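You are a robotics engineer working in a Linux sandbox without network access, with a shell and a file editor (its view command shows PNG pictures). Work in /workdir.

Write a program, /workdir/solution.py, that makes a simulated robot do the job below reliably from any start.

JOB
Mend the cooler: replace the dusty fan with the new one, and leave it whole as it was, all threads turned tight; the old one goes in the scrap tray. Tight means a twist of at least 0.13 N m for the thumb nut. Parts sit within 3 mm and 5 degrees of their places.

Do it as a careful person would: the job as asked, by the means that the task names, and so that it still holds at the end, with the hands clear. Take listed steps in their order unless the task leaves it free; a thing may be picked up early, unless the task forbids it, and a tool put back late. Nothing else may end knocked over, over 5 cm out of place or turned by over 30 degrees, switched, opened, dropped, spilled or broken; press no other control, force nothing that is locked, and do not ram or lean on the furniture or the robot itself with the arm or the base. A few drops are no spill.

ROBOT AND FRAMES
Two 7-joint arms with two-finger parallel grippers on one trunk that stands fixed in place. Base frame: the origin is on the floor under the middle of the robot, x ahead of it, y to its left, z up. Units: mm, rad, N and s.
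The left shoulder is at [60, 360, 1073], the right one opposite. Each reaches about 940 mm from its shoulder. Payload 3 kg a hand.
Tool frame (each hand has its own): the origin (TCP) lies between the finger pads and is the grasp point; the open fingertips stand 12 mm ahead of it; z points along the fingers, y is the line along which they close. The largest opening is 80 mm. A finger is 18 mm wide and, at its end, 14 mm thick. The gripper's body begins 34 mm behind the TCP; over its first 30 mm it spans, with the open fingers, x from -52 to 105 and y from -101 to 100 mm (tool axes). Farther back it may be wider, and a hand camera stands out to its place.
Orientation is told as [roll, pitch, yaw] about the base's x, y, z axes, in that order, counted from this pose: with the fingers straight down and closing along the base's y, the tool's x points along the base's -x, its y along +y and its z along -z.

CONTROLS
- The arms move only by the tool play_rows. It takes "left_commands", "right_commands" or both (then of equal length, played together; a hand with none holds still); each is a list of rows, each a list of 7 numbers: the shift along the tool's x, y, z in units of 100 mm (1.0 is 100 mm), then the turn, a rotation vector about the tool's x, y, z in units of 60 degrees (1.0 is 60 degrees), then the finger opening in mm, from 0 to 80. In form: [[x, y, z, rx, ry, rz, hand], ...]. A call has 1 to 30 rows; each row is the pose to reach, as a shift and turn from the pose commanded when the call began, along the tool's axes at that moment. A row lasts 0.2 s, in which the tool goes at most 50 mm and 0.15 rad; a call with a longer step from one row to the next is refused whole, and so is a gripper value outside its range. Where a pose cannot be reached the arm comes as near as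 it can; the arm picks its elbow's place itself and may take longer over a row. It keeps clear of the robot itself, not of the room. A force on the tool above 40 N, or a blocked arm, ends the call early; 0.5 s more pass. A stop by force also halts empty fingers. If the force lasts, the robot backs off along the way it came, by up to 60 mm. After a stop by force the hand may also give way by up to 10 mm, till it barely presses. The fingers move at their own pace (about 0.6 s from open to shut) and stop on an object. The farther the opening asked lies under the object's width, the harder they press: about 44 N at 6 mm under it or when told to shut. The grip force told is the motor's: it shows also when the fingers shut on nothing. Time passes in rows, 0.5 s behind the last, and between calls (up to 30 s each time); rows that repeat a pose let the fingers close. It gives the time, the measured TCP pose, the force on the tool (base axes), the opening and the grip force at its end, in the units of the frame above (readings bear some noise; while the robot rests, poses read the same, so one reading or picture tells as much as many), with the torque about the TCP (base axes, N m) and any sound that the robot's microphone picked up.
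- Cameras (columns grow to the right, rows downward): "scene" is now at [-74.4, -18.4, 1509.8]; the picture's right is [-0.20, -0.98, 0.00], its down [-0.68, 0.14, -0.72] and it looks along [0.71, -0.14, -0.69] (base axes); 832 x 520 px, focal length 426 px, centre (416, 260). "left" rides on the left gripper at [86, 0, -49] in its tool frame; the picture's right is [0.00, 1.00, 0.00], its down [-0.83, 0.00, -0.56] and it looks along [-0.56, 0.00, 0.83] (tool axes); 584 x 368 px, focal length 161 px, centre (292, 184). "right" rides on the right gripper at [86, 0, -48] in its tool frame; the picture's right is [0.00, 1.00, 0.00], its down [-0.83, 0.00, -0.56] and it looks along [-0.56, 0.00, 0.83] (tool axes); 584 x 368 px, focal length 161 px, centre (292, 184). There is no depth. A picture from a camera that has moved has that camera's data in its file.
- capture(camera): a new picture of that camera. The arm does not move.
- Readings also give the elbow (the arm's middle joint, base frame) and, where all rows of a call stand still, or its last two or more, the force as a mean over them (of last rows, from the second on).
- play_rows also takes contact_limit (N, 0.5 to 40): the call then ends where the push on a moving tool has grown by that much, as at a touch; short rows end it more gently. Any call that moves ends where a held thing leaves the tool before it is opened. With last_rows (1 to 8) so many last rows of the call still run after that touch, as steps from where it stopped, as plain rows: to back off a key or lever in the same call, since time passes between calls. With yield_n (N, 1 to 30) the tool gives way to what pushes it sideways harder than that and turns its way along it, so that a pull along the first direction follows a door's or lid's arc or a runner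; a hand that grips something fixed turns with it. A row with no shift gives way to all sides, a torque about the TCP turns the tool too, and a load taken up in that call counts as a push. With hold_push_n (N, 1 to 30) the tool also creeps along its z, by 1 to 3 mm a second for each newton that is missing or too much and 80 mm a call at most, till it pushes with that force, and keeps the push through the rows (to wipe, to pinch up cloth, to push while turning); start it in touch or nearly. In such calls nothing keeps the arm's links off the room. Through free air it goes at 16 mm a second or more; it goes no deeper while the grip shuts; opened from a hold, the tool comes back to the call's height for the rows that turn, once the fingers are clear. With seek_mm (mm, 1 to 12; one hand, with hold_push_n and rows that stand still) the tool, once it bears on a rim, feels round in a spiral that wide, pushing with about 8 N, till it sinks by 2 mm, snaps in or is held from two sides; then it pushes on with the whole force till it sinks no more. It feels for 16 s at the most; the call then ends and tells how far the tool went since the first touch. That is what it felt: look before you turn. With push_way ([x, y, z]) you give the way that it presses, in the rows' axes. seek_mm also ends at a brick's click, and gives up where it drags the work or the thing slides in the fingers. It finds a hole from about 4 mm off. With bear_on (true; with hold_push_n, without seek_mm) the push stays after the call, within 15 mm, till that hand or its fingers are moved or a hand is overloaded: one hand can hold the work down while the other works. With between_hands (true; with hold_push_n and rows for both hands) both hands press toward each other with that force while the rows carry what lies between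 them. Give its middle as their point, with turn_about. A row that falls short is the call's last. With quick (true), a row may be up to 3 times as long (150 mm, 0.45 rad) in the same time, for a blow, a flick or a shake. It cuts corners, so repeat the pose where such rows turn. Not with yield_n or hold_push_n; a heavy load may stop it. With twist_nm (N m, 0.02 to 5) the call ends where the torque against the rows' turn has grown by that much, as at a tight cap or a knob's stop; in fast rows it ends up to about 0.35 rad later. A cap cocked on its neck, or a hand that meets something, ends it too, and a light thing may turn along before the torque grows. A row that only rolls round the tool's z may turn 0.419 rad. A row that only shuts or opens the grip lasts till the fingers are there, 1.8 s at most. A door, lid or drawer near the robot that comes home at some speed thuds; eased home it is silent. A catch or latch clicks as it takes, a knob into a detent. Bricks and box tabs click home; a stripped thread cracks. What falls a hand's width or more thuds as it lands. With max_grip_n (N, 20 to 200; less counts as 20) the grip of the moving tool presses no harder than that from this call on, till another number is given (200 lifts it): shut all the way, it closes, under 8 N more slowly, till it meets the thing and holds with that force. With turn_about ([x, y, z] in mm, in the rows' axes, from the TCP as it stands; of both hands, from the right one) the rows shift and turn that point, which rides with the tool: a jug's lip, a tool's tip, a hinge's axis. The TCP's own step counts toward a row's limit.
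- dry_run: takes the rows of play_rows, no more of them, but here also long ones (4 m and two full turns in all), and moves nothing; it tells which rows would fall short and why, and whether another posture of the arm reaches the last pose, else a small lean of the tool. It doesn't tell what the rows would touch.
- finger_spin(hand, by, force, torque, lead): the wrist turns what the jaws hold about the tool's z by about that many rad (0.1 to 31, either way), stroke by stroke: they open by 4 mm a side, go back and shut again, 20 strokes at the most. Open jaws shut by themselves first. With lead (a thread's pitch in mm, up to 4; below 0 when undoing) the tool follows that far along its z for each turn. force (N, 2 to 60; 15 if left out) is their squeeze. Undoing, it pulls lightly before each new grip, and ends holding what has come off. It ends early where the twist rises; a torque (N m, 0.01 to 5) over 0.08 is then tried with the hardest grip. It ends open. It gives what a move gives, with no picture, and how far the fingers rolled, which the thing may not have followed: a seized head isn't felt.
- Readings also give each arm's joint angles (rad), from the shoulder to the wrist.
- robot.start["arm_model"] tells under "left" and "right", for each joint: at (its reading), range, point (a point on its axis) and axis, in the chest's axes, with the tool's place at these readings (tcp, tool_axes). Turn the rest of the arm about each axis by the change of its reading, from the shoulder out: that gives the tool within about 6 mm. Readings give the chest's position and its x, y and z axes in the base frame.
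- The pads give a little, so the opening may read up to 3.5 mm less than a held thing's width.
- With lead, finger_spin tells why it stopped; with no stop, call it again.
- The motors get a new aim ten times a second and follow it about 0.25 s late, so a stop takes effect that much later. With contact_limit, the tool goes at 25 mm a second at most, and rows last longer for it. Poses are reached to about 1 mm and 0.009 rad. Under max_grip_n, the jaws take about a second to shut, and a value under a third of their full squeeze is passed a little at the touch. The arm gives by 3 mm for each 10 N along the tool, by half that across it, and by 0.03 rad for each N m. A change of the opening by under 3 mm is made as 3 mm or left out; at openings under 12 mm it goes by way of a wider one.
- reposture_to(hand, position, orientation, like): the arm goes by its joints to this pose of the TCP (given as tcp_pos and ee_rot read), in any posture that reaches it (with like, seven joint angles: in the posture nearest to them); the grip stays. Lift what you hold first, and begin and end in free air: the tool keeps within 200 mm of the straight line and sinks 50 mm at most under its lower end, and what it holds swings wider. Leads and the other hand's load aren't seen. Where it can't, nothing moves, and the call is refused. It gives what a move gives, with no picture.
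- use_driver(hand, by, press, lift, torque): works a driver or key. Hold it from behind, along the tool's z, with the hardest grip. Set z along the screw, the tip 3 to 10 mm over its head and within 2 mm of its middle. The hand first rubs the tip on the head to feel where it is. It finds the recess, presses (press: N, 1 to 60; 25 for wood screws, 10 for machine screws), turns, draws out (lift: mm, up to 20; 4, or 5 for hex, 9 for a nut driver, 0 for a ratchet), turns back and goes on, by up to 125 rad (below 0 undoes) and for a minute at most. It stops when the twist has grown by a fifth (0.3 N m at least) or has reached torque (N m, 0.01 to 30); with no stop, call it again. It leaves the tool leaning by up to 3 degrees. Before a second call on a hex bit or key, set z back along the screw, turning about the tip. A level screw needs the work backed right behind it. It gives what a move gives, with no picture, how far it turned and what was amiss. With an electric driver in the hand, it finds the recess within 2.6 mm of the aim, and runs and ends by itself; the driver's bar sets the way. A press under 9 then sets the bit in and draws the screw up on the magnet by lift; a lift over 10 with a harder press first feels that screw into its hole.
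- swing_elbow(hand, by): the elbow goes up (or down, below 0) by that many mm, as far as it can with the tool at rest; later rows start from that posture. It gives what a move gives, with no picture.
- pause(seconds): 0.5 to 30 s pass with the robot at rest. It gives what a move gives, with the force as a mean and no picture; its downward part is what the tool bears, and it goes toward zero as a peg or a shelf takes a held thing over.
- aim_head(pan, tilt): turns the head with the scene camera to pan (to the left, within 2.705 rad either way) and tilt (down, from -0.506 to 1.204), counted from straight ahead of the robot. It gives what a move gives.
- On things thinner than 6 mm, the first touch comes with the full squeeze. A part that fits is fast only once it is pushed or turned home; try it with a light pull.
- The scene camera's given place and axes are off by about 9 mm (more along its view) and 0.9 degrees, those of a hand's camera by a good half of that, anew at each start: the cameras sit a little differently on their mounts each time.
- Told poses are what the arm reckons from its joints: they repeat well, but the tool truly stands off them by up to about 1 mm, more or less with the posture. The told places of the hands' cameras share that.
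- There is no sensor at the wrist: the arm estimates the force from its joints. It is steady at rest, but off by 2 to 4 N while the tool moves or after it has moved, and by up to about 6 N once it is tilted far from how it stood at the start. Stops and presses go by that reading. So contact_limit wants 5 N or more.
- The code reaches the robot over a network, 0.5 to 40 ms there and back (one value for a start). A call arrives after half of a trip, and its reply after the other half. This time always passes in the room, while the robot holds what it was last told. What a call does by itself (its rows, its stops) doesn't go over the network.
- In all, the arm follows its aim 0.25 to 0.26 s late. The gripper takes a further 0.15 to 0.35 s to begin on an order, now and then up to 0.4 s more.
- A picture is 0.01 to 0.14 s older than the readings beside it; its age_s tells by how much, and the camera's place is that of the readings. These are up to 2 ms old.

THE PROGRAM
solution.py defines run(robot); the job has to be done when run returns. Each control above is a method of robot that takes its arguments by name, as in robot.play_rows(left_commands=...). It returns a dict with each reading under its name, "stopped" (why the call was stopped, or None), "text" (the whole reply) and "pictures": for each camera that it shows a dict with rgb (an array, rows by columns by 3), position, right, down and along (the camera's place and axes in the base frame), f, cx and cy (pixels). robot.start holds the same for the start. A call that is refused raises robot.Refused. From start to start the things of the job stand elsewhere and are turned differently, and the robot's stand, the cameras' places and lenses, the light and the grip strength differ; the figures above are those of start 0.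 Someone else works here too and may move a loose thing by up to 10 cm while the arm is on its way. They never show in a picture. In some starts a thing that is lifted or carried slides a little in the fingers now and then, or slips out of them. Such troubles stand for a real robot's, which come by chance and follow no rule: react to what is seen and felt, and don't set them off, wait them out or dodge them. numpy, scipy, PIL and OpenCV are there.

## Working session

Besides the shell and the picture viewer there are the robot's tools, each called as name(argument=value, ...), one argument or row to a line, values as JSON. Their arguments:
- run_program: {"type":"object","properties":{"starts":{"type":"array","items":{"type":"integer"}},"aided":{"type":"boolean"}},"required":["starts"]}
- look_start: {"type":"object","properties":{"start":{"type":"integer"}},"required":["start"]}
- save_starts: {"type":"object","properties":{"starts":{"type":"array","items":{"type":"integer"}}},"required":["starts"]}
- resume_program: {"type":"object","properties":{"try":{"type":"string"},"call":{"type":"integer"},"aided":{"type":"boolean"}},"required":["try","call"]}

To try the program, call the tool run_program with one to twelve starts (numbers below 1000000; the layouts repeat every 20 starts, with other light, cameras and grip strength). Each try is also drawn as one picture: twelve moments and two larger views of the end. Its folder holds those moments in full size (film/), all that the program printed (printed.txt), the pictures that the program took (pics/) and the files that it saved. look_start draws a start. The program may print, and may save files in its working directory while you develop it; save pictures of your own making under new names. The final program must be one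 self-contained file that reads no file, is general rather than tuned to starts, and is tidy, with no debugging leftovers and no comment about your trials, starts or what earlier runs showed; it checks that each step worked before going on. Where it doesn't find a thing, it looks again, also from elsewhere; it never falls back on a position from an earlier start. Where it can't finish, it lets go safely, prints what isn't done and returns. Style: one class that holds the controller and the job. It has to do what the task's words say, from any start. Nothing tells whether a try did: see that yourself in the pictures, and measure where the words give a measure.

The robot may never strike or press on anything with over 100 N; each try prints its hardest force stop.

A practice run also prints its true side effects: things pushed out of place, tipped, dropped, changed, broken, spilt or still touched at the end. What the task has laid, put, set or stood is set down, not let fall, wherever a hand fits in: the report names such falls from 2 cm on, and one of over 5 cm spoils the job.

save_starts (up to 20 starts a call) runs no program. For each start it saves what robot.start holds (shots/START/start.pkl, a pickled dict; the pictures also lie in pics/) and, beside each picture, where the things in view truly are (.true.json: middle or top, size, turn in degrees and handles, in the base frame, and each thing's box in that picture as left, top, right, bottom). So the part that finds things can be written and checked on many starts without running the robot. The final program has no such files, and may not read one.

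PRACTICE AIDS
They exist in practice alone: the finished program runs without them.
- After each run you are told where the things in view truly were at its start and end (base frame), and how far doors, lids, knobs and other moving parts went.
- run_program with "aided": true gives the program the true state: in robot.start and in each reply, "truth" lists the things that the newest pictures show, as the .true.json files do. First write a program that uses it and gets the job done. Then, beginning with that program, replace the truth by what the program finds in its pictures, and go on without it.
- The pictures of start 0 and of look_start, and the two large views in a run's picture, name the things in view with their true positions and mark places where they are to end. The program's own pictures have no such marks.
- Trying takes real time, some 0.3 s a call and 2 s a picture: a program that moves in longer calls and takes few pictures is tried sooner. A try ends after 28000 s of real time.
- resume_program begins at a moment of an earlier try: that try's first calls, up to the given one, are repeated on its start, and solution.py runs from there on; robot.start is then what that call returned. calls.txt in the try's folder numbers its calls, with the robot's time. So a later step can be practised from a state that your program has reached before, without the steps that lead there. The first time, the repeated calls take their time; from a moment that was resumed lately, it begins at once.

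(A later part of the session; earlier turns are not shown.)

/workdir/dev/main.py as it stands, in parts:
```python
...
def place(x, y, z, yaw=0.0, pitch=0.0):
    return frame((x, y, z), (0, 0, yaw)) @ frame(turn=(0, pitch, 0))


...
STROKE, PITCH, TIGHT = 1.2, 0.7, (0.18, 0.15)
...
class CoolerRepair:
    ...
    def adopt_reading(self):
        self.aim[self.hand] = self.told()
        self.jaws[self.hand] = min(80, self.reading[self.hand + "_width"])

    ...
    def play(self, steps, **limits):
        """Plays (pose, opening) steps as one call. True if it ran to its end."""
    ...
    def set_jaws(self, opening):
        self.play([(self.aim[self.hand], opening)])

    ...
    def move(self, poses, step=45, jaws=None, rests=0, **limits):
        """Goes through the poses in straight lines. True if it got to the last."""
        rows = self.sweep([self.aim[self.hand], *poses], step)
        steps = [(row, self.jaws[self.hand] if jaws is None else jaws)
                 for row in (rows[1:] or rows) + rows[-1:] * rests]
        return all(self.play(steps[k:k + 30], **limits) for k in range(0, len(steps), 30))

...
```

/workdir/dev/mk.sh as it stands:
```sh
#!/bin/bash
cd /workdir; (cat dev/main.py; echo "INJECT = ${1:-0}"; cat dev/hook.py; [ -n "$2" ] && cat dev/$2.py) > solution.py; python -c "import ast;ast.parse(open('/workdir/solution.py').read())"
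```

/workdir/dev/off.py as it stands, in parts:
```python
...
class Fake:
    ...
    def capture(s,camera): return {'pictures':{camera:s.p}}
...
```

resume_program(
  try="036_start127",
  call=465,
  aided=true,
)

```text
start 127: the program ran to its end; ended at 1373 s after 73 calls; force stops 0; side effects: none; picture: runs/041_start127/film.png
truly, at the start (base frame, mm): new fan middle [583.0, 162.0, 746.0], turned -35.0 degrees; copper heat pipe middle [548.0, -131.0, 762.0], turned -90.0 degrees; clamp bar middle [540.0, -78.0, 777.0], turned -90.0 degrees; thumb nut middle [540.0, -48.0, 781.0], turned -90.0 degrees; thumb nut middle [540.0, -108.0, 781.0], turned -90.0 degrees; dusty fan middle [504.0, -172.0, 760.0], turned -90.0 degrees; scrap tray top [547.0, -345.0, 744.0], turned -90.0 degrees; scrap tray middle [547.0, -345.0, 751.0], turned -90.0 degrees; leaflet middle [758.0, -242.0, 873.0], turned -98.0 degrees; rubber foot middle [407.0, 265.0, 746.0], turned -95.0 degrees; rubber foot middle [467.0, 265.0, 746.0], turned -81.0 degrees; plug block middle [537.0, 265.0, 750.0], turned -82.0 degrees; battery cover middle [487.0, 345.0, 750.0], turned 2.0 degrees
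truly, at the end (base frame, mm): new fan middle [504.0, -172.0, 760.0], turned -90.0 degrees; copper heat pipe middle [548.0, -131.0, 762.0], turned -90.0 degrees; clamp bar middle [541.0, -78.0, 777.0], turned -90.0 degrees; thumb nut middle [540.0, -48.0, 781.0], turned -57.0 degrees; thumb nut middle [540.0, -108.0, 781.0], turned -111.0 degrees; dusty fan middle [547.0, -346.0, 750.0], turned -90.0 degrees; scrap tray top [547.0, -345.0, 744.0], turned -90.0 degrees; leaflet middle [758.0, -242.0, 873.0], turned -98.0 degrees; scrap tray middle [547.0, -345.0, 751.0], turned -90.0 degrees; plug block middle [537.0, 265.0, 750.0], turned -82.0 degrees; rubber foot middle [467.0, 265.0, 746.0], turned -81.0 degrees; battery cell middle [395.0, 450.0, 753.0], turned 180.0 degrees; rubber foot middle [407.0, 265.0, 746.0], turned -95.0 degrees; battery cover middle [487.0, 345.0, 750.0], turned 2.0 degrees; protection board middle [442.0, 550.0, 753.0], turned -90.0 degrees; cell holder middle [403.0, 550.0, 745.0], turned -90.0 degrees
68(7s,-1.2) 69(8s,-1.2) 69(8s,-1.2) 65(8s,-1.2) 69(8s,-1.2) 69(8s,-1.2) 64(8s,-1.2) 2(15s,-0.7)T 2(25s,-1.4) 2(25s,-1.4) 0(9s,-1.2) 1(9s,-1.2) 1(17s,-1.2) 0(9s,-1.2) 1(9s,-1.2) 1(10s,-1.2) 0(8s,-1.2) 1(16s,-1.2) 0(8s,-1.2) 1(16s,-1.2) 0(9s,-1.2) 0(8s,-1.2) 1(10s,-1.2) 0(8s,-1.2)
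```

```bash
cd /workdir; cat > dev/test_twist3.py <<'EOF'

def nut_yaw(c, xy):
    c.robot.capture(camera='right')
    t = min([t for t in _T['t'] if 'thumb nut' in t['name']], key=lambda t: norm(np.array(t['centre'][:2]) - xy))
    return t['yaw']

def sweep(c, start, way, n, per=12, d=0.006):
    xy = start[:2, 3]; y0 = nut_yaw(c, xy); out = []
    for b in range(n):
        m = []
        for k in range(per):
            c.play([(start @ place(0, 0, 0, way * d * (b * per + k + 1)), 0)]); m.append(-way * c.reading['right_moment'][2])
        out.append('%.0f:%d:%.2f(%.2f)' % (np.degrees(d * (b + 1) * per), ((nut_yaw(c, xy) - y0) * way + 90) % 360 - 90, np.mean(m), np.std(m)))
    print('hand:nut:moment', way, ' '.join(out))

def TEST(c):
    c.hand = 'right'; c.adopt_reading(); start = c.aim['right']
    for k in range(6):
        c.move([start]); c.reading = c.robot.finger_spin(hand='right', by=STROKE, force=25, torque=0.18, lead=PITCH); c.adopt_reading()
    c.move([start]); c.set_jaws(0); c.move([start @ place(0, 0, 0, -0.65)]); c.set_jaws(26); c.move([start]); c.set_jaws(0); c.set_jaws(0)
    sweep(c, start, -1, 17)
    c.set_jaws(26); s2 = start @ place(0, 0, 0, -1.0); c.move([s2]); c.set_jaws(0); c.set_jaws(0)
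    sweep(c, s2, 1, 12)
EOF
dev/mk.sh 0 test_twist3
```

```text
(no output)
```

resume_program(
  try="036_start127",
  call=465,
  aided=true,
)

```text
start 127: the program ran to its end; ended at 1381 s after 402 calls; force stops 0; side effects: thumb nut is still touched; picture: runs/042_start127/film.png
truly, at the start (base frame, mm): new fan middle [583.0, 162.0, 746.0], turned -35.0 degrees; copper heat pipe middle [548.0, -131.0, 762.0], turned -90.0 degrees; clamp bar middle [540.0, -78.0, 777.0], turned -90.0 degrees; thumb nut middle [540.0, -48.0, 781.0], turned -90.0 degrees; thumb nut middle [540.0, -108.0, 781.0], turned -90.0 degrees; dusty fan middle [504.0, -172.0, 760.0], turned -90.0 degrees; scrap tray top [547.0, -345.0, 744.0], turned -90.0 degrees; scrap tray middle [547.0, -345.0, 751.0], turned -90.0 degrees; leaflet middle [758.0, -242.0, 873.0], turned -98.0 degrees; rubber foot middle [407.0, 265.0, 746.0], turned -95.0 degrees; rubber foot middle [467.0, 265.0, 746.0], turned -81.0 degrees; plug block middle [537.0, 265.0, 750.0], turned -82.0 degrees; battery cover middle [487.0, 345.0, 750.0], turned 2.0 degrees
truly, at the end (base frame, mm): new fan middle [504.0, -172.0, 760.0], turned -90.0 degrees; copper heat pipe middle [548.0, -131.0, 762.0], turned -90.0 degrees; clamp bar middle [541.0, -78.0, 777.0], turned -90.0 degrees; thumb nut middle [540.0, -48.0, 781.0], turned -23.0 degrees; thumb nut middle [540.0, -108.0, 781.0], turned -111.0 degrees; dusty fan middle [547.0, -346.0, 750.0], turned -90.0 degrees; scrap tray top [547.0, -345.0, 744.0], turned -90.0 degrees; leaflet middle [758.0, -242.0, 873.0], turned -98.0 degrees; scrap tray middle [547.0, -345.0, 751.0], turned -90.0 degrees; plug block middle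 [537.0, 265.0, 750.0], turned -82.0 degrees; rubber foot middle [467.0, 265.0, 746.0], turned -81.0 degrees; battery cell middle [395.0, 450.0, 753.0], turned 180.0 degrees; rubber foot middle [407.0, 265.0, 746.0], turned -95.0 degrees; battery cover middle [487.0, 345.0, 750.0], turned 2.0 degrees; protection board middle [442.0, 550.0, 753.0], turned -90.0 degrees; cell holder middle [403.0, 550.0, 745.0], turned -90.0 degrees
hand:nut:moment -1 4:3:-0.01(0.06) 8:6:0.05(0.05) 12:10:0.06(0.04) 17:13:0.04(0.04) 21:17:0.09(0.04) 25:20:0.19(0.04) 29:24:0.24(0.05) 33:27:0.27(0.05) 37:31:0.21(0.03) 41:35:0.23(0.04) 45:38:0.23(0.04) 50:41:0.21(0.05) 54:45:0.22(0.05) 58:48:0.24(0.04) 62:52:0.18(0.06) 66:55:0.21(0.04) 70:58:0.24(0.06)
hand:nut:moment 1 4:3:0.25(0.06) 8:7:0.11(0.08) 12:11:0.01(0.04) 17:14:-0.03(0.04) 21:19:-0.06(0.02) 25:23:-0.06(0.04) 29:27:-0.08(0.04) 33:32:0.01(0.02) 37:36:0.07(0.05) 41:41:-0.01(0.06) 45:46:0.00(0.06) 50:51:-0.15(0.02)
```

```bash
cd /workdir; cat > /tmp/a16.py <<'EOF'
import re,glob,numpy as np
rows=[]
for r in sorted(glob.glob('/workdir/runs/0[23][1278]_*')+glob.glob('/workdir/runs/036_*')):
    try: t=open(r+'/log.txt').read().replace('np.float64','')
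    except: continue
    parts=t.split('> tighten ')
    for k in range(1,len(parts)):
        side=parts[k].split()[0]; y=30 if side=='left' else -30
        def yaw(line):
            L=re.findall(r'\(\[(\S+), (\S+), (\S+)\], (\S+), (\S+?)\)',line)
            L=[tuple(map(float,l)) for l in L]; L=[l for l in L if abs(l[1]-y)<4 and abs(l[0])<4]
            return L[0] if L else None
        a=[l for l in parts[k-1].split('\n') if '< locate' in l]; b=[l for l in parts[k].split('\n') if '< locate' in l]
        if not a or not b: continue
        a,b=yaw(a[-1]),yaw(b[0]); sp=re.findall(r'spin (0\.\d+) (.*)',parts[k].split('< tighten')[0])
        if a and b and sp: rows.append(((a[3]-b[3]+180)%360-180,len(sp),r.split('/')[-1][:3]+r.split('start')[1],side[0],re.findall(r'rolled: ([\d.]+)',sp[-1][1])))
rows.sort()
print(' '.join('%d/%d'%(r[0],r[1]) for r in rows)); print(rows[:5],rows[-3:])
EOF
python /tmp/a16.py
```

```text
21/3 22/3 23/3 23/5 23/6 23/9 24/2 24/2 24/5 24/6 24/6 24/9 25/2 25/3 25/3 25/6 26/3 26/3 26/3 26/5 26/5 26/6 26/6 26/6 26/6 26/6 26/6 26/7 27/3 27/3 27/3 27/3 27/5 27/6 27/6 27/6 28/1 28/3 28/3 28/3 28/3 28/3 28/4 28/6 28/6 28/6 28/6 28/7 28/9 28/11 29/1 29/1 29/3 29/3 29/6 29/6 29/6 29/10 29/12 30/2 30/2 30/2 30/3 30/4 31/2 31/3 31/7 31/10 32/3 32/8 32/15 33/8 33/8 33/13 34/13 34/14 34/16 34/19 35/12 35/15 35/15 36/13 36/15 36/19 38/19 40/12 44/9 123/14
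[(21.0, 3, '036121', 'r', ['1.047']), (22.0, 3, '037132', 'l', ['0.855']), (23.0, 3, '032103', 'r', ['0.838']), (23.0, 5, '0288', 'r', ['0.925']), (23.0, 6, '037124', 'r', ['0.768'])] [(40.0, 12, '037147', 'r', ['0.035']), (44.0, 9, '036123', 'r', ['0.855']), (123.0, 14, '036123', 'l', ['0.803'])]
```

```bash
cd /workdir; cp dev/main_039.py solution.py; md5sum solution.py runs/039_start200/solution.py
```

```text
e637624cf9f611461fba90a5a1d3a48b  solution.py
e637624cf9f611461fba90a5a1d3a48b  runs/039_start200/solution.py
```

run_program(
  starts=[212,213,214,215,216,217,218,219,347,451,574,699],
)

```text
start 212: the program ran to its end; ended at 1127 s after 527 calls; force stops 0; side effects: none; picture: runs/043_start212/film.png
truly, at the start (base frame, mm): new fan middle [650.0, 72.0, 746.0], turned 109.0 degrees; copper heat pipe middle [548.0, -131.0, 762.0], turned -90.0 degrees; clamp bar middle [540.0, -78.0, 777.0], turned -90.0 degrees; thumb nut middle [540.0, -48.0, 781.0], turned -90.0 degrees; thumb nut middle [540.0, -108.0, 781.0], turned -90.0 degrees; dusty fan middle [504.0, -172.0, 760.0], turned -90.0 degrees; scrap tray top [547.0, -345.0, 744.0], turned -90.0 degrees; scrap tray middle [547.0, -345.0, 751.0], turned -90.0 degrees; plug block middle [537.0, 265.0, 750.0], turned -82.0 degrees; rubber foot middle [467.0, 265.0, 746.0], turned -81.0 degrees; battery cover middle [487.0, 345.0, 750.0], turned 2.0 degrees; rubber foot middle [407.0, 265.0, 746.0], turned -95.0 degrees; leaflet middle [827.0, -243.0, 873.0], turned -97.0 degrees; leaflet middle [765.0, 550.0, 873.0], turned -90.0 degrees
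truly, at the end (base frame, mm): new fan middle [505.0, -172.0, 760.0], turned -90.0 degrees; copper heat pipe middle [548.0, -131.0, 762.0], turned -90.0 degrees; clamp bar middle [540.0, -77.0, 777.0], turned -89.0 degrees; thumb nut middle [540.0, -48.0, 781.0], turned 97.0 degrees; thumb nut middle [540.0, -108.0, 781.0], turned 100.0 degrees; dusty fan middle [546.0, -345.0, 750.0], turned -89.0 degrees; scrap tray top [547.0, -345.0, 744.0], turned -90.0 degrees; scrap tray middle [547.0, -345.0, 751.0], turned -90.0 degrees; battery cell middle [395.0, 450.0, 753.0], turned -180.0 degrees; battery cover middle [487.0, 345.0, 750.0], turned 2.0 degrees; rubber foot middle [407.0, 265.0, 746.0], turned -95.0 degrees; protection board middle [442.0, 550.0, 753.0], turned -90.0 degrees; rubber foot middle [467.0, 265.0, 746.0], turned -81.0 degrees; cell holder middle [403.0, 550.0, 745.0], turned -90.0 degrees; plug block middle [537.0, 265.0, 750.0], turned -82.0 degrees; leaflet middle [827.0, -243.0, 873.0], turned -97.0 degrees
Done: the cooler has its new fan and the dusty one lies in the scrap tray.

start 213: the program ran to its end; ended at 1542 s after 604 calls; force stops 0; side effects: none; picture: runs/043_start213/film.png
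truly, at the start (base frame, mm): new fan middle [580.0, -202.0, 746.0], turned -143.0 degrees; copper heat pipe middle [498.0, -131.0, 762.0], turned -90.0 degrees; clamp bar middle [490.0, -78.0, 777.0], turned -90.0 degrees; thumb nut middle [490.0, -48.0, 781.0], turned -90.0 degrees; thumb nut middle [490.0, -108.0, 781.0], turned -90.0 degrees; dusty fan middle [454.0, -172.0, 760.0], turned -90.0 degrees; scrap tray top [497.0, -345.0, 744.0], turned -90.0 degrees; scrap tray middle [497.0, -345.0, 751.0], turned -90.0 degrees; leaflet middle [755.0, -259.0, 873.0], turned -87.0 degrees; plug block middle [487.0, 265.0, 750.0], turned -82.0 degrees; rubber foot middle [417.0, 265.0, 746.0], turned -81.0 degrees; rubber foot middle [357.0, 265.0, 746.0], turned -95.0 degrees; battery cover middle [437.0, 345.0, 750.0], turned 2.0 degrees
truly, at the end (base frame, mm): new fan middle [454.0, -172.0, 760.0], turned -90.0 degrees; copper heat pipe middle [498.0, -131.0, 762.0], turned -90.0 degrees; clamp bar middle [490.0, -77.0, 777.0], turned -90.0 degrees; thumb nut middle [490.0, -48.0, 781.0], turned 46.0 degrees; thumb nut middle [490.0, -108.0, 781.0], turned 49.0 degrees; dusty fan middle [497.0, -346.0, 750.0], turned -89.0 degrees; scrap tray top [497.0, -345.0, 744.0], turned -90.0 degrees; scrap tray middle [497.0, -345.0, 751.0], turned -90.0 degrees; battery cover middle [437.0, 345.0, 750.0], turned 2.0 degrees; battery cell middle [345.0, 450.0, 753.0], turned -180.0 degrees; leaflet middle [755.0, -259.0, 873.0], turned -87.0 degrees; protection board middle [392.0, 550.0, 753.0], turned -90.0 degrees; rubber foot middle [417.0, 265.0, 746.0], turned -81.0 degrees; rubber foot middle [357.0, 265.0, 746.0], turned -95.0 degrees; plug block middle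 [487.0, 265.0, 750.0], turned -82.0 degrees; cell holder middle [353.0, 550.0, 745.0], turned -90.0 degrees
Done: the cooler has its new fan and the dusty one lies in the scrap tray.

start 214: the program ran to its end; ended at 1421 s after 537 calls; force stops 0; side effects: none; picture: runs/043_start214/film.png
truly, at the start (base frame, mm): new fan middle [334.0, -219.0, 746.0], turned 15.0 degrees; copper heat pipe middle [498.0, -131.0, 762.0], turned -90.0 degrees; clamp bar middle [490.0, -78.0, 777.0], turned -90.0 degrees; thumb nut middle [490.0, -48.0, 781.0], turned -90.0 degrees; thumb nut middle [490.0, -108.0, 781.0], turned -90.0 degrees; dusty fan middle [454.0, -172.0, 760.0], turned -90.0 degrees; scrap tray top [497.0, -345.0, 744.0], turned -90.0 degrees; scrap tray middle [497.0, -345.0, 751.0], turned -90.0 degrees; leaflet middle [756.0, -68.0, 873.0], turned -94.0 degrees; plug block middle [487.0, 265.0, 750.0], turned -82.0 degrees; rubber foot middle [417.0, 265.0, 746.0], turned -81.0 degrees; rubber foot middle [357.0, 265.0, 746.0], turned -95.0 degrees; battery cover middle [437.0, 345.0, 750.0], turned 2.0 degrees
truly, at the end (base frame, mm): new fan middle [455.0, -172.0, 760.0], turned -90.0 degrees; copper heat pipe middle [498.0, -131.0, 762.0], turned -90.0 degrees; clamp bar middle [491.0, -77.0, 777.0], turned -90.0 degrees; thumb nut middle [490.0, -48.0, 781.0], turned 52.0 degrees; thumb nut middle [490.0, -108.0, 781.0], turned 41.0 degrees; dusty fan middle [498.0, -345.0, 750.0], turned -90.0 degrees; scrap tray top [497.0, -345.0, 744.0], turned -90.0 degrees; scrap tray middle [497.0, -345.0, 751.0], turned -90.0 degrees; battery cover middle [437.0, 345.0, 750.0], turned 2.0 degrees; battery cell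 middle [345.0, 450.0, 753.0], turned -180.0 degrees; protection board middle [392.0, 550.0, 753.0], turned -90.0 degrees; rubber foot middle [417.0, 265.0, 746.0], turned -81.0 degrees; rubber foot middle [357.0, 265.0, 746.0], turned -95.0 degrees; plug block middle [487.0, 265.0, 750.0], turned -82.0 degrees; cell holder middle [353.0, 550.0, 745.0], turned -90.0 degrees; leaflet middle [756.0, -68.0, 873.0], turned -94.0 degrees
Done: the cooler has its new fan and the dusty one lies in the scrap tray.

start 215: the program ran to its end; ended at 944 s after 482 calls; force stops 0; side effects: none; picture: runs/043_start215/film.png
truly, at the start (base frame, mm): new fan middle [623.0, -145.0, 746.0], turned 102.0 degrees; copper heat pipe middle [548.0, -181.0, 762.0], turned -90.0 degrees; clamp bar middle [540.0, -128.0, 777.0], turned -90.0 degrees; thumb nut middle [540.0, -98.0, 781.0], turned -90.0 degrees; thumb nut middle [540.0, -158.0, 781.0], turned -90.0 degrees; dusty fan middle [504.0, -222.0, 760.0], turned -90.0 degrees; scrap tray top [547.0, -395.0, 744.0], turned -90.0 degrees; rubber foot middle [407.0, 215.0, 746.0], turned -95.0 degrees; rubber foot middle [467.0, 215.0, 746.0], turned -81.0 degrees; plug block middle [537.0, 215.0, 750.0], turned -82.0 degrees; scrap tray middle [547.0, -395.0, 751.0], turned -90.0 degrees; battery cover middle [487.0, 295.0, 750.0], turned 2.0 degrees
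truly, at the end (base frame, mm): new fan middle [504.0, -221.0, 760.0], turned -90.0 degrees; copper heat pipe middle [548.0, -181.0, 762.0], turned -90.0 degrees; clamp bar middle [541.0, -127.0, 777.0], turned -90.0 degrees; thumb nut middle [540.0, -98.0, 781.0], turned 46.0 degrees; thumb nut middle [540.0, -158.0, 781.0], turned 59.0 degrees; dusty fan middle [547.0, -395.0, 750.0], turned -90.0 degrees; scrap tray top [547.0, -395.0, 744.0], turned -90.0 degrees; scrap tray middle [547.0, -395.0, 751.0], turned -90.0 degrees; battery cell middle [395.0, 400.0, 753.0], turned -180.0 degrees; protection board middle [442.0, 500.0, 753.0], turned -90.0 degrees; cell holder middle [403.0, 500.0, 745.0], turned -90.0 degrees; battery cover middle [487.0, 295.0, 750.0], turned 2.0 degrees; rubber foot middle [407.0, 215.0, 746.0], turned -95.0 degrees; rubber foot middle [467.0, 215.0, 746.0], turned -81.0 degrees; leaflet middle [834.0, -293.0, 873.0], turned -97.0 degrees; plug block middle [537.0, 215.0, 750.0], turned -82.0 degrees
Done: the cooler has its new fan and the dusty one lies in the scrap tray.

start 216: the program ran to its end; ended at 1270 s after 530 calls; force stops 0; side effects: none; picture: runs/043_start216/film.png
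truly, at the start (base frame, mm): new fan middle [601.0, 78.0, 746.0], turned -48.0 degrees; copper heat pipe middle [648.0, -181.0, 762.0], turned -90.0 degrees; clamp bar middle [640.0, -128.0, 777.0], turned -90.0 degrees; thumb nut middle [640.0, -98.0, 781.0], turned -90.0 degrees; thumb nut middle [640.0, -158.0, 781.0], turned -90.0 degrees; dusty fan middle [604.0, -222.0, 760.0], turned -90.0 degrees; scrap tray top [647.0, -395.0, 744.0], turned -90.0 degrees; scrap tray middle [647.0, -395.0, 751.0], turned -90.0 degrees; rubber foot middle [507.0, 215.0, 746.0], turned -95.0 degrees; rubber foot middle [567.0, 215.0, 746.0], turned -81.0 degrees; plug block middle [637.0, 215.0, 750.0], turned -82.0 degrees; battery cover middle [587.0, 295.0, 750.0], turned 2.0 degrees
truly, at the end (base frame, mm): new fan middle [604.0, -221.0, 760.0], turned -90.0 degrees; copper heat pipe middle [648.0, -180.0, 762.0], turned -90.0 degrees; clamp bar middle [640.0, -128.0, 777.0], turned -89.0 degrees; thumb nut middle [640.0, -98.0, 781.0], turned 25.0 degrees; thumb nut middle [640.0, -158.0, 781.0], turned 13.0 degrees; dusty fan middle [648.0, -395.0, 750.0], turned -89.0 degrees; scrap tray top [647.0, -395.0, 744.0], turned -90.0 degrees; battery cell middle [495.0, 400.0, 753.0], turned -180.0 degrees; scrap tray middle [647.0, -395.0, 751.0], turned -90.0 degrees; cell holder middle [503.0, 500.0, 745.0], turned -90.0 degrees; protection board middle [542.0, 500.0, 753.0], turned -90.0 degrees; battery cover middle [587.0, 295.0, 750.0], turned 2.0 degrees; rubber foot middle [507.0, 215.0, 746.0], turned -95.0 degrees; rubber foot middle [567.0, 215.0, 746.0], turned -81.0 degrees; leaflet middle [875.0, -227.0, 873.0], turned -89.0 degrees; plug block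 middle [637.0, 215.0, 750.0], turned -82.0 degrees
Done: the cooler has its new fan and the dusty one lies in the scrap tray.

start 217: the program ran to its end; ended at 1358 s after 525 calls; force stops 0; side effects: none; picture: runs/043_start217/film.png
truly, at the start (base frame, mm): new fan middle [609.0, 124.0, 746.0], turned -27.0 degrees; copper heat pipe middle [648.0, -131.0, 762.0], turned -90.0 degrees; clamp bar middle [640.0, -78.0, 777.0], turned -90.0 degrees; thumb nut middle [640.0, -48.0, 781.0], turned -90.0 degrees; thumb nut middle [640.0, -108.0, 781.0], turned -90.0 degrees; dusty fan middle [604.0, -172.0, 760.0], turned -90.0 degrees; scrap tray top [647.0, -345.0, 744.0], turned -90.0 degrees; scrap tray middle [647.0, -345.0, 751.0], turned -90.0 degrees; rubber foot middle [507.0, 265.0, 746.0], turned -95.0 degrees; rubber foot middle [567.0, 265.0, 746.0], turned -81.0 degrees; plug block middle [637.0, 265.0, 750.0], turned -82.0 degrees; battery cover middle [587.0, 345.0, 750.0], turned 2.0 degrees
truly, at the end (base frame, mm): new fan middle [604.0, -172.0, 760.0], turned -90.0 degrees; copper heat pipe middle [649.0, -131.0, 762.0], turned -90.0 degrees; clamp bar middle [641.0, -78.0, 777.0], turned -90.0 degrees; thumb nut middle [640.0, -48.0, 781.0], turned 40.0 degrees; thumb nut middle [640.0, -108.0, 781.0], turned 53.0 degrees; dusty fan middle [648.0, -345.0, 750.0], turned -90.0 degrees; scrap tray top [647.0, -345.0, 744.0], turned -90.0 degrees; scrap tray middle [647.0, -345.0, 751.0], turned -90.0 degrees; battery cell middle [495.0, 450.0, 753.0], turned 180.0 degrees; rubber foot middle [507.0, 265.0, 746.0], turned -95.0 degrees; battery cover middle [587.0, 345.0, 750.0], turned 2.0 degrees;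 cell holder middle [503.0, 550.0, 745.0], turned -90.0 degrees; protection board middle [542.0, 550.0, 753.0], turned -90.0 degrees; rubber foot middle [567.0, 265.0, 746.0], turned -81.0 degrees; plug block middle [637.0, 265.0, 750.0], turned -82.0 degrees
Done: the cooler has its new fan and the dusty one lies in the scrap tray.

start 218: the program ran to its end; ended at 1020 s after 531 calls; force stops 0; side effects: none; picture: runs/043_start218/film.png
truly, at the start (base frame, mm): new fan middle [525.0, 8.0, 746.0], turned -138.0 degrees; copper heat pipe middle [548.0, -181.0, 762.0], turned -90.0 degrees; clamp bar middle [540.0, -128.0, 777.0], turned -90.0 degrees; thumb nut middle [540.0, -98.0, 781.0], turned -90.0 degrees; thumb nut middle [540.0, -158.0, 781.0], turned -90.0 degrees; dusty fan middle [504.0, -222.0, 760.0], turned -90.0 degrees; scrap tray top [547.0, -395.0, 744.0], turned -90.0 degrees; scrap tray middle [547.0, -395.0, 751.0], turned -90.0 degrees; rubber foot middle [467.0, 215.0, 746.0], turned -81.0 degrees; plug block middle [537.0, 215.0, 750.0], turned -82.0 degrees; rubber foot middle [407.0, 215.0, 746.0], turned -95.0 degrees; battery cover middle [487.0, 295.0, 750.0], turned 2.0 degrees; leaflet middle [804.0, -143.0, 873.0], turned -99.0 degrees
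truly, at the end (base frame, mm): new fan middle [504.0, -222.0, 760.0], turned -90.0 degrees; copper heat pipe middle [548.0, -181.0, 762.0], turned -90.0 degrees; clamp bar middle [541.0, -128.0, 777.0], turned -90.0 degrees; thumb nut middle [540.0, -98.0, 781.0], turned 41.0 degrees; thumb nut middle [540.0, -158.0, 781.0], turned 52.0 degrees; dusty fan middle [548.0, -395.0, 750.0], turned -90.0 degrees; scrap tray top [547.0, -395.0, 744.0], turned -90.0 degrees; scrap tray middle [547.0, -395.0, 751.0], turned -90.0 degrees; battery cell middle [395.0, 400.0, 753.0], turned -180.0 degrees; protection board middle [442.0, 500.0, 753.0], turned -90.0 degrees; cell holder middle [403.0, 500.0, 745.0], turned -90.0 degrees; battery cover middle [487.0, 295.0, 750.0], turned 2.0 degrees; rubber foot middle [407.0, 215.0, 746.0], turned -95.0 degrees; rubber foot middle [467.0, 215.0, 746.0], turned -81.0 degrees; plug block middle [537.0, 215.0, 750.0], turned -82.0 degrees; leaflet middle [804.0, -143.0, 873.0], turned -99.0 degrees
Done: the cooler has its new fan and the dusty one lies in the scrap tray.

start 219: the program ran to its end; ended at 968 s after 501 calls; force stops 0; side effects: none; picture: runs/043_start219/film.png
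truly, at the start (base frame, mm): new fan middle [698.0, 60.0, 746.0], turned 24.0 degrees; copper heat pipe middle [548.0, -181.0, 762.0], turned -90.0 degrees; clamp bar middle [540.0, -128.0, 777.0], turned -90.0 degrees; thumb nut middle [540.0, -98.0, 781.0], turned -90.0 degrees; thumb nut middle [540.0, -158.0, 781.0], turned -90.0 degrees; dusty fan middle [504.0, -222.0, 760.0], turned -90.0 degrees; scrap tray top [547.0, -395.0, 744.0], turned -90.0 degrees; plug block middle [537.0, 215.0, 750.0], turned -82.0 degrees; rubber foot middle [467.0, 215.0, 746.0], turned -81.0 degrees; battery cover middle [487.0, 295.0, 750.0], turned 2.0 degrees; rubber foot middle [407.0, 215.0, 746.0], turned -95.0 degrees; scrap tray middle [547.0, -395.0, 751.0], turned -90.0 degrees; battery cell middle [395.0, 400.0, 753.0], turned 180.0 degrees; leaflet middle [759.0, -263.0, 873.0], turned -83.0 degrees
truly, at the end (base frame, mm): new fan middle [504.0, -222.0, 760.0], turned -90.0 degrees; copper heat pipe middle [548.0, -181.0, 762.0], turned -90.0 degrees; clamp bar middle [540.0, -127.0, 777.0], turned -90.0 degrees; thumb nut middle [540.0, -98.0, 781.0], turned 65.0 degrees; thumb nut middle [540.0, -158.0, 781.0], turned 63.0 degrees; dusty fan middle [547.0, -396.0, 750.0], turned -90.0 degrees; scrap tray top [547.0, -395.0, 744.0], turned -90.0 degrees; scrap tray middle [547.0, -395.0, 751.0], turned -90.0 degrees; battery cell middle [395.0, 400.0, 753.0], turned 180.0 degrees; leaflet middle [759.0, -263.0, 873.0], turned -83.0 degrees; protection board middle [442.0, 500.0, 753.0], turned -90.0 degrees; cell holder middle [403.0, 500.0, 745.0], turned -90.0 degrees; battery cover middle [487.0, 295.0, 750.0], turned 2.0 degrees; rubber foot middle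 [407.0, 215.0, 746.0], turned -95.0 degrees; rubber foot middle [467.0, 215.0, 746.0], turned -81.0 degrees; plug block middle [537.0, 215.0, 750.0], turned -82.0 degrees
Done: the cooler has its new fan and the dusty one lies in the scrap tray.

start 347: the program ran to its end; ended at 1010 s after 497 calls; force stops 0; side effects: none; picture: runs/043_start347/film.png
truly, at the start (base frame, mm): new fan middle [583.0, 162.0, 746.0], turned -35.0 degrees; copper heat pipe middle [548.0, -131.0, 762.0], turned -90.0 degrees; clamp bar middle [540.0, -78.0, 777.0], turned -90.0 degrees; thumb nut middle [540.0, -48.0, 781.0], turned -90.0 degrees; thumb nut middle [540.0, -108.0, 781.0], turned -90.0 degrees; dusty fan middle [504.0, -172.0, 760.0], turned -90.0 degrees; scrap tray top [547.0, -345.0, 744.0], turned -90.0 degrees; scrap tray middle [547.0, -345.0, 751.0], turned -90.0 degrees; leaflet middle [758.0, -242.0, 873.0], turned -98.0 degrees; rubber foot middle [467.0, 265.0, 746.0], turned -81.0 degrees; plug block middle [537.0, 265.0, 750.0], turned -82.0 degrees; rubber foot middle [407.0, 265.0, 746.0], turned -95.0 degrees; battery cover middle [487.0, 345.0, 750.0], turned 2.0 degrees
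truly, at the end (base frame, mm): new fan middle [504.0, -171.0, 760.0], turned -90.0 degrees; copper heat pipe middle [549.0, -131.0, 762.0], turned -90.0 degrees; clamp bar middle [540.0, -77.0, 777.0], turned -90.0 degrees; thumb nut middle [540.0, -48.0, 781.0], turned 59.0 degrees; thumb nut middle [540.0, -108.0, 781.0], turned 46.0 degrees; dusty fan middle [548.0, -346.0, 750.0], turned -90.0 degrees; scrap tray top [547.0, -345.0, 744.0], turned -90.0 degrees; scrap tray middle [547.0, -345.0, 751.0], turned -90.0 degrees; battery cell middle [395.0, 450.0, 753.0], turned -180.0 degrees; leaflet middle [758.0, -242.0, 873.0], turned -98.0 degrees; battery cover middle [487.0, 345.0, 750.0], turned 2.0 degrees; rubber foot middle [407.0, 265.0, 746.0], turned -95.0 degrees; protection board middle [442.0, 550.0, 753.0], turned -90.0 degrees; rubber foot middle [467.0, 265.0, 746.0], turned -81.0 degrees; cell holder middle [403.0, 550.0, 745.0], turned -90.0 degrees; plug block middle [537.0, 265.0, 750.0], turned -82.0 degrees
Done: the cooler has its new fan and the dusty one lies in the scrap tray.

start 451: the program ran to its end; ended at 930 s after 481 calls; force stops 0; side effects: none; picture: runs/043_start451/film.png
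truly, at the start (base frame, mm): new fan middle [505.0, 151.0, 746.0], turned -31.0 degrees; copper heat pipe middle [598.0, -131.0, 762.0], turned -90.0 degrees; clamp bar middle [590.0, -78.0, 777.0], turned -90.0 degrees; thumb nut middle [590.0, -48.0, 781.0], turned -90.0 degrees; thumb nut middle [590.0, -108.0, 781.0], turned -90.0 degrees; dusty fan middle [554.0, -172.0, 760.0], turned -90.0 degrees; scrap tray top [597.0, -345.0, 744.0], turned -90.0 degrees; scrap tray middle [597.0, -345.0, 751.0], turned -90.0 degrees; plug block middle [587.0, 265.0, 750.0], turned -82.0 degrees; rubber foot middle [517.0, 265.0, 746.0], turned -81.0 degrees; rubber foot middle [457.0, 265.0, 746.0], turned -95.0 degrees; battery cover middle [537.0, 345.0, 750.0], turned 2.0 degrees; leaflet middle [819.0, -84.0, 873.0], turned -99.0 degrees
truly, at the end (base frame, mm): new fan middle [554.0, -172.0, 760.0], turned -90.0 degrees; copper heat pipe middle [598.0, -131.0, 762.0], turned -90.0 degrees; clamp bar middle [591.0, -77.0, 777.0], turned -90.0 degrees; thumb nut middle [590.0, -48.0, 781.0], turned 58.0 degrees; thumb nut middle [590.0, -108.0, 781.0], turned 23.0 degrees; dusty fan middle [598.0, -346.0, 750.0], turned -89.0 degrees; scrap tray top [597.0, -345.0, 744.0], turned -90.0 degrees; scrap tray middle [597.0, -345.0, 751.0], turned -90.0 degrees; battery cell middle [445.0, 450.0, 753.0], turned -180.0 degrees; battery cover middle [537.0, 345.0, 750.0], turned 2.0 degrees; rubber foot middle [457.0, 265.0, 746.0], turned -95.0 degrees; protection board middle [492.0, 550.0, 753.0], turned -90.0 degrees; cell holder middle [453.0, 550.0, 745.0], turned -90.0 degrees; rubber foot middle [517.0, 265.0, 746.0], turned -81.0 degrees; plug block middle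 [587.0, 265.0, 750.0], turned -82.0 degrees; leaflet middle [819.0, -84.0, 873.0], turned -99.0 degrees
Done: the cooler has its new fan and the dusty one lies in the scrap tray.

start 574: the program ran to its end; ended at 1097 s after 498 calls; force stops 0; side effects: none; picture: runs/043_start574/film.png
truly, at the start (base frame, mm): new fan middle [334.0, -219.0, 746.0], turned 15.0 degrees; copper heat pipe middle [498.0, -131.0, 762.0], turned -90.0 degrees; clamp bar middle [490.0, -78.0, 777.0], turned -90.0 degrees; thumb nut middle [490.0, -48.0, 781.0], turned -90.0 degrees; thumb nut middle [490.0, -108.0, 781.0], turned -90.0 degrees; dusty fan middle [454.0, -172.0, 760.0], turned -90.0 degrees; scrap tray top [497.0, -345.0, 744.0], turned -90.0 degrees; scrap tray middle [497.0, -345.0, 751.0], turned -90.0 degrees; rubber foot middle [417.0, 265.0, 746.0], turned -81.0 degrees; rubber foot middle [357.0, 265.0, 746.0], turned -95.0 degrees; plug block middle [487.0, 265.0, 750.0], turned -82.0 degrees; battery cover middle [437.0, 345.0, 750.0], turned 2.0 degrees; leaflet middle [756.0, -68.0, 873.0], turned -94.0 degrees
truly, at the end (base frame, mm): new fan middle [454.0, -172.0, 760.0], turned -90.0 degrees; copper heat pipe middle [498.0, -130.0, 762.0], turned -90.0 degrees; clamp bar middle [490.0, -77.0, 777.0], turned -90.0 degrees; thumb nut middle [490.0, -48.0, 781.0], turned 47.0 degrees; thumb nut middle [490.0, -108.0, 781.0], turned 87.0 degrees; dusty fan middle [498.0, -346.0, 750.0], turned -90.0 degrees; scrap tray top [497.0, -345.0, 744.0], turned -90.0 degrees; scrap tray middle [497.0, -345.0, 751.0], turned -90.0 degrees; battery cover middle [437.0, 345.0, 750.0], turned 2.0 degrees; battery cell middle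 [345.0, 450.0, 753.0], turned -180.0 degrees; protection board middle [392.0, 550.0, 753.0], turned -90.0 degrees; rubber foot middle [417.0, 265.0, 746.0], turned -81.0 degrees; rubber foot middle [357.0, 265.0, 746.0], turned -95.0 degrees; plug block middle [487.0, 265.0, 750.0], turned -82.0 degrees; cell holder middle [353.0, 550.0, 745.0], turned -90.0 degrees; leaflet middle [756.0, -68.0, 873.0], turned -94.0 degrees
Done: the cooler has its new fan and the dusty one lies in the scrap tray.

start 699: the program ran to its end; ended at 1007 s after 532 calls; force stops 0; side effects: none; picture: runs/043_start699/film.png
truly, at the start (base frame, mm): new fan middle [698.0, 60.0, 746.0], turned 24.0 degrees; copper heat pipe middle [548.0, -181.0, 762.0], turned -90.0 degrees; clamp bar middle [540.0, -128.0, 777.0], turned -90.0 degrees; thumb nut middle [540.0, -98.0, 781.0], turned -90.0 degrees; thumb nut middle [540.0, -158.0, 781.0], turned -90.0 degrees; dusty fan middle [504.0, -222.0, 760.0], turned -90.0 degrees; scrap tray top [547.0, -395.0, 744.0], turned -90.0 degrees; plug block middle [537.0, 215.0, 750.0], turned -82.0 degrees; scrap tray middle [547.0, -395.0, 751.0], turned -90.0 degrees; rubber foot middle [467.0, 215.0, 746.0], turned -81.0 degrees; leaflet middle [759.0, -263.0, 873.0], turned -83.0 degrees; battery cover middle [487.0, 295.0, 750.0], turned 2.0 degrees; rubber foot middle [407.0, 215.0, 746.0], turned -95.0 degrees
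truly, at the end (base frame, mm): new fan middle [504.0, -222.0, 760.0], turned -90.0 degrees; copper heat pipe middle [549.0, -181.0, 762.0], turned -90.0 degrees; clamp bar middle [540.0, -127.0, 777.0], turned -90.0 degrees; thumb nut middle [540.0, -98.0, 781.0], turned -108.0 degrees; thumb nut middle [540.0, -158.0, 781.0], turned -5.0 degrees; dusty fan middle [547.0, -395.0, 750.0], turned -90.0 degrees; scrap tray top [547.0, -395.0, 744.0], turned -90.0 degrees; scrap tray middle [547.0, -395.0, 751.0], turned -90.0 degrees; battery cell middle [395.0, 400.0, 753.0], turned 180.0 degrees; leaflet middle [759.0, -263.0, 873.0], turned -83.0 degrees; protection board middle [442.0, 500.0, 753.0], turned -90.0 degrees; cell holder middle [403.0, 500.0, 745.0], turned -90.0 degrees; battery cover middle [487.0, 295.0, 750.0], turned 2.0 degrees; rubber foot middle [407.0, 215.0, 746.0], turned -95.0 degrees; rubber foot middle [467.0, 215.0, 746.0], turned -81.0 degrees; plug block middle [537.0, 215.0, 750.0], turned -82.0 degrees
Done: the cooler has its new fan and the dusty one lies in the scrap tray.
```

```bash
cd /workdir && md5sum solution.py dev/main_039.py && python3 -m py_compile solution.py && wc -l solution.py && grep -nE "open\(|pickle|truth|\.json|imwrite|\.save\(" solution.py; grep -nE "^class |^def " solution.py; ls runs | tail -5
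```

```text
e637624cf9f611461fba90a5a1d3a48b  solution.py
e637624cf9f611461fba90a5a1d3a48b  dev/main_039.py
1198 solution.py
21:def frame(shift=(0, 0, 0), turn=(0, 0, 0)):
27:def place(x, y, z, yaw=0.0, pitch=0.0):
31:def above(pose, height):
35:def apply(pose, points):
39:def heading(pose):
43:def unrolled(pose):
47:def between(start, end):
53:def apart(one, other):
66:def line(corners, z, tint, wall=0, gap=2):
77:def box(x0, x1, y0, y1, z, tint, wall=0, gap=2):
81:def ring(x, y, radius, z, tint, count, wall=0, arc=(0, 2 * pi)):
87:def moved(shape, shift):
91:def fan_case(tint, wall):
133:def project(view, points):
138:def sample(image, pixels, mode=cv2.INTER_LINEAR):
143:def tone(rgb):
147:def lattice(centre, z, cells, cell):
153:def plan_view(view, *plane):
159:def search(view, shape, centre, span, yaws, cell, count, possible=lambda points: 1):
188:def trace(view, shape, pose, reach):
226:def misfit(view, edges, pose):
230:def solve(residuals, spread, outlier):
241:def fit(views, shape, pose, spread):
255:def best_fit(views, shape, poses, spread):
260:def fit_leaning(views, shape, pose, spin):
270:def brass_patches(view):
280:def brass_middle(views, point):
293:def posture(shape, top, grips, turns=(0,), rock=0.002, tumbled=False):
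299:def thing(name, postures, seat=None, **traits):
312:def pinches(x, y, z, width, yaw=0.0):
317:def is_level(part):
321:def footprint(part, pose):
325:def fingertips(opening):
380:def overreach(pose, hand):
385:class CoolerRepair:
1197:def run(robot):
043_start219
043_start347
043_start451
043_start574
043_start699
```

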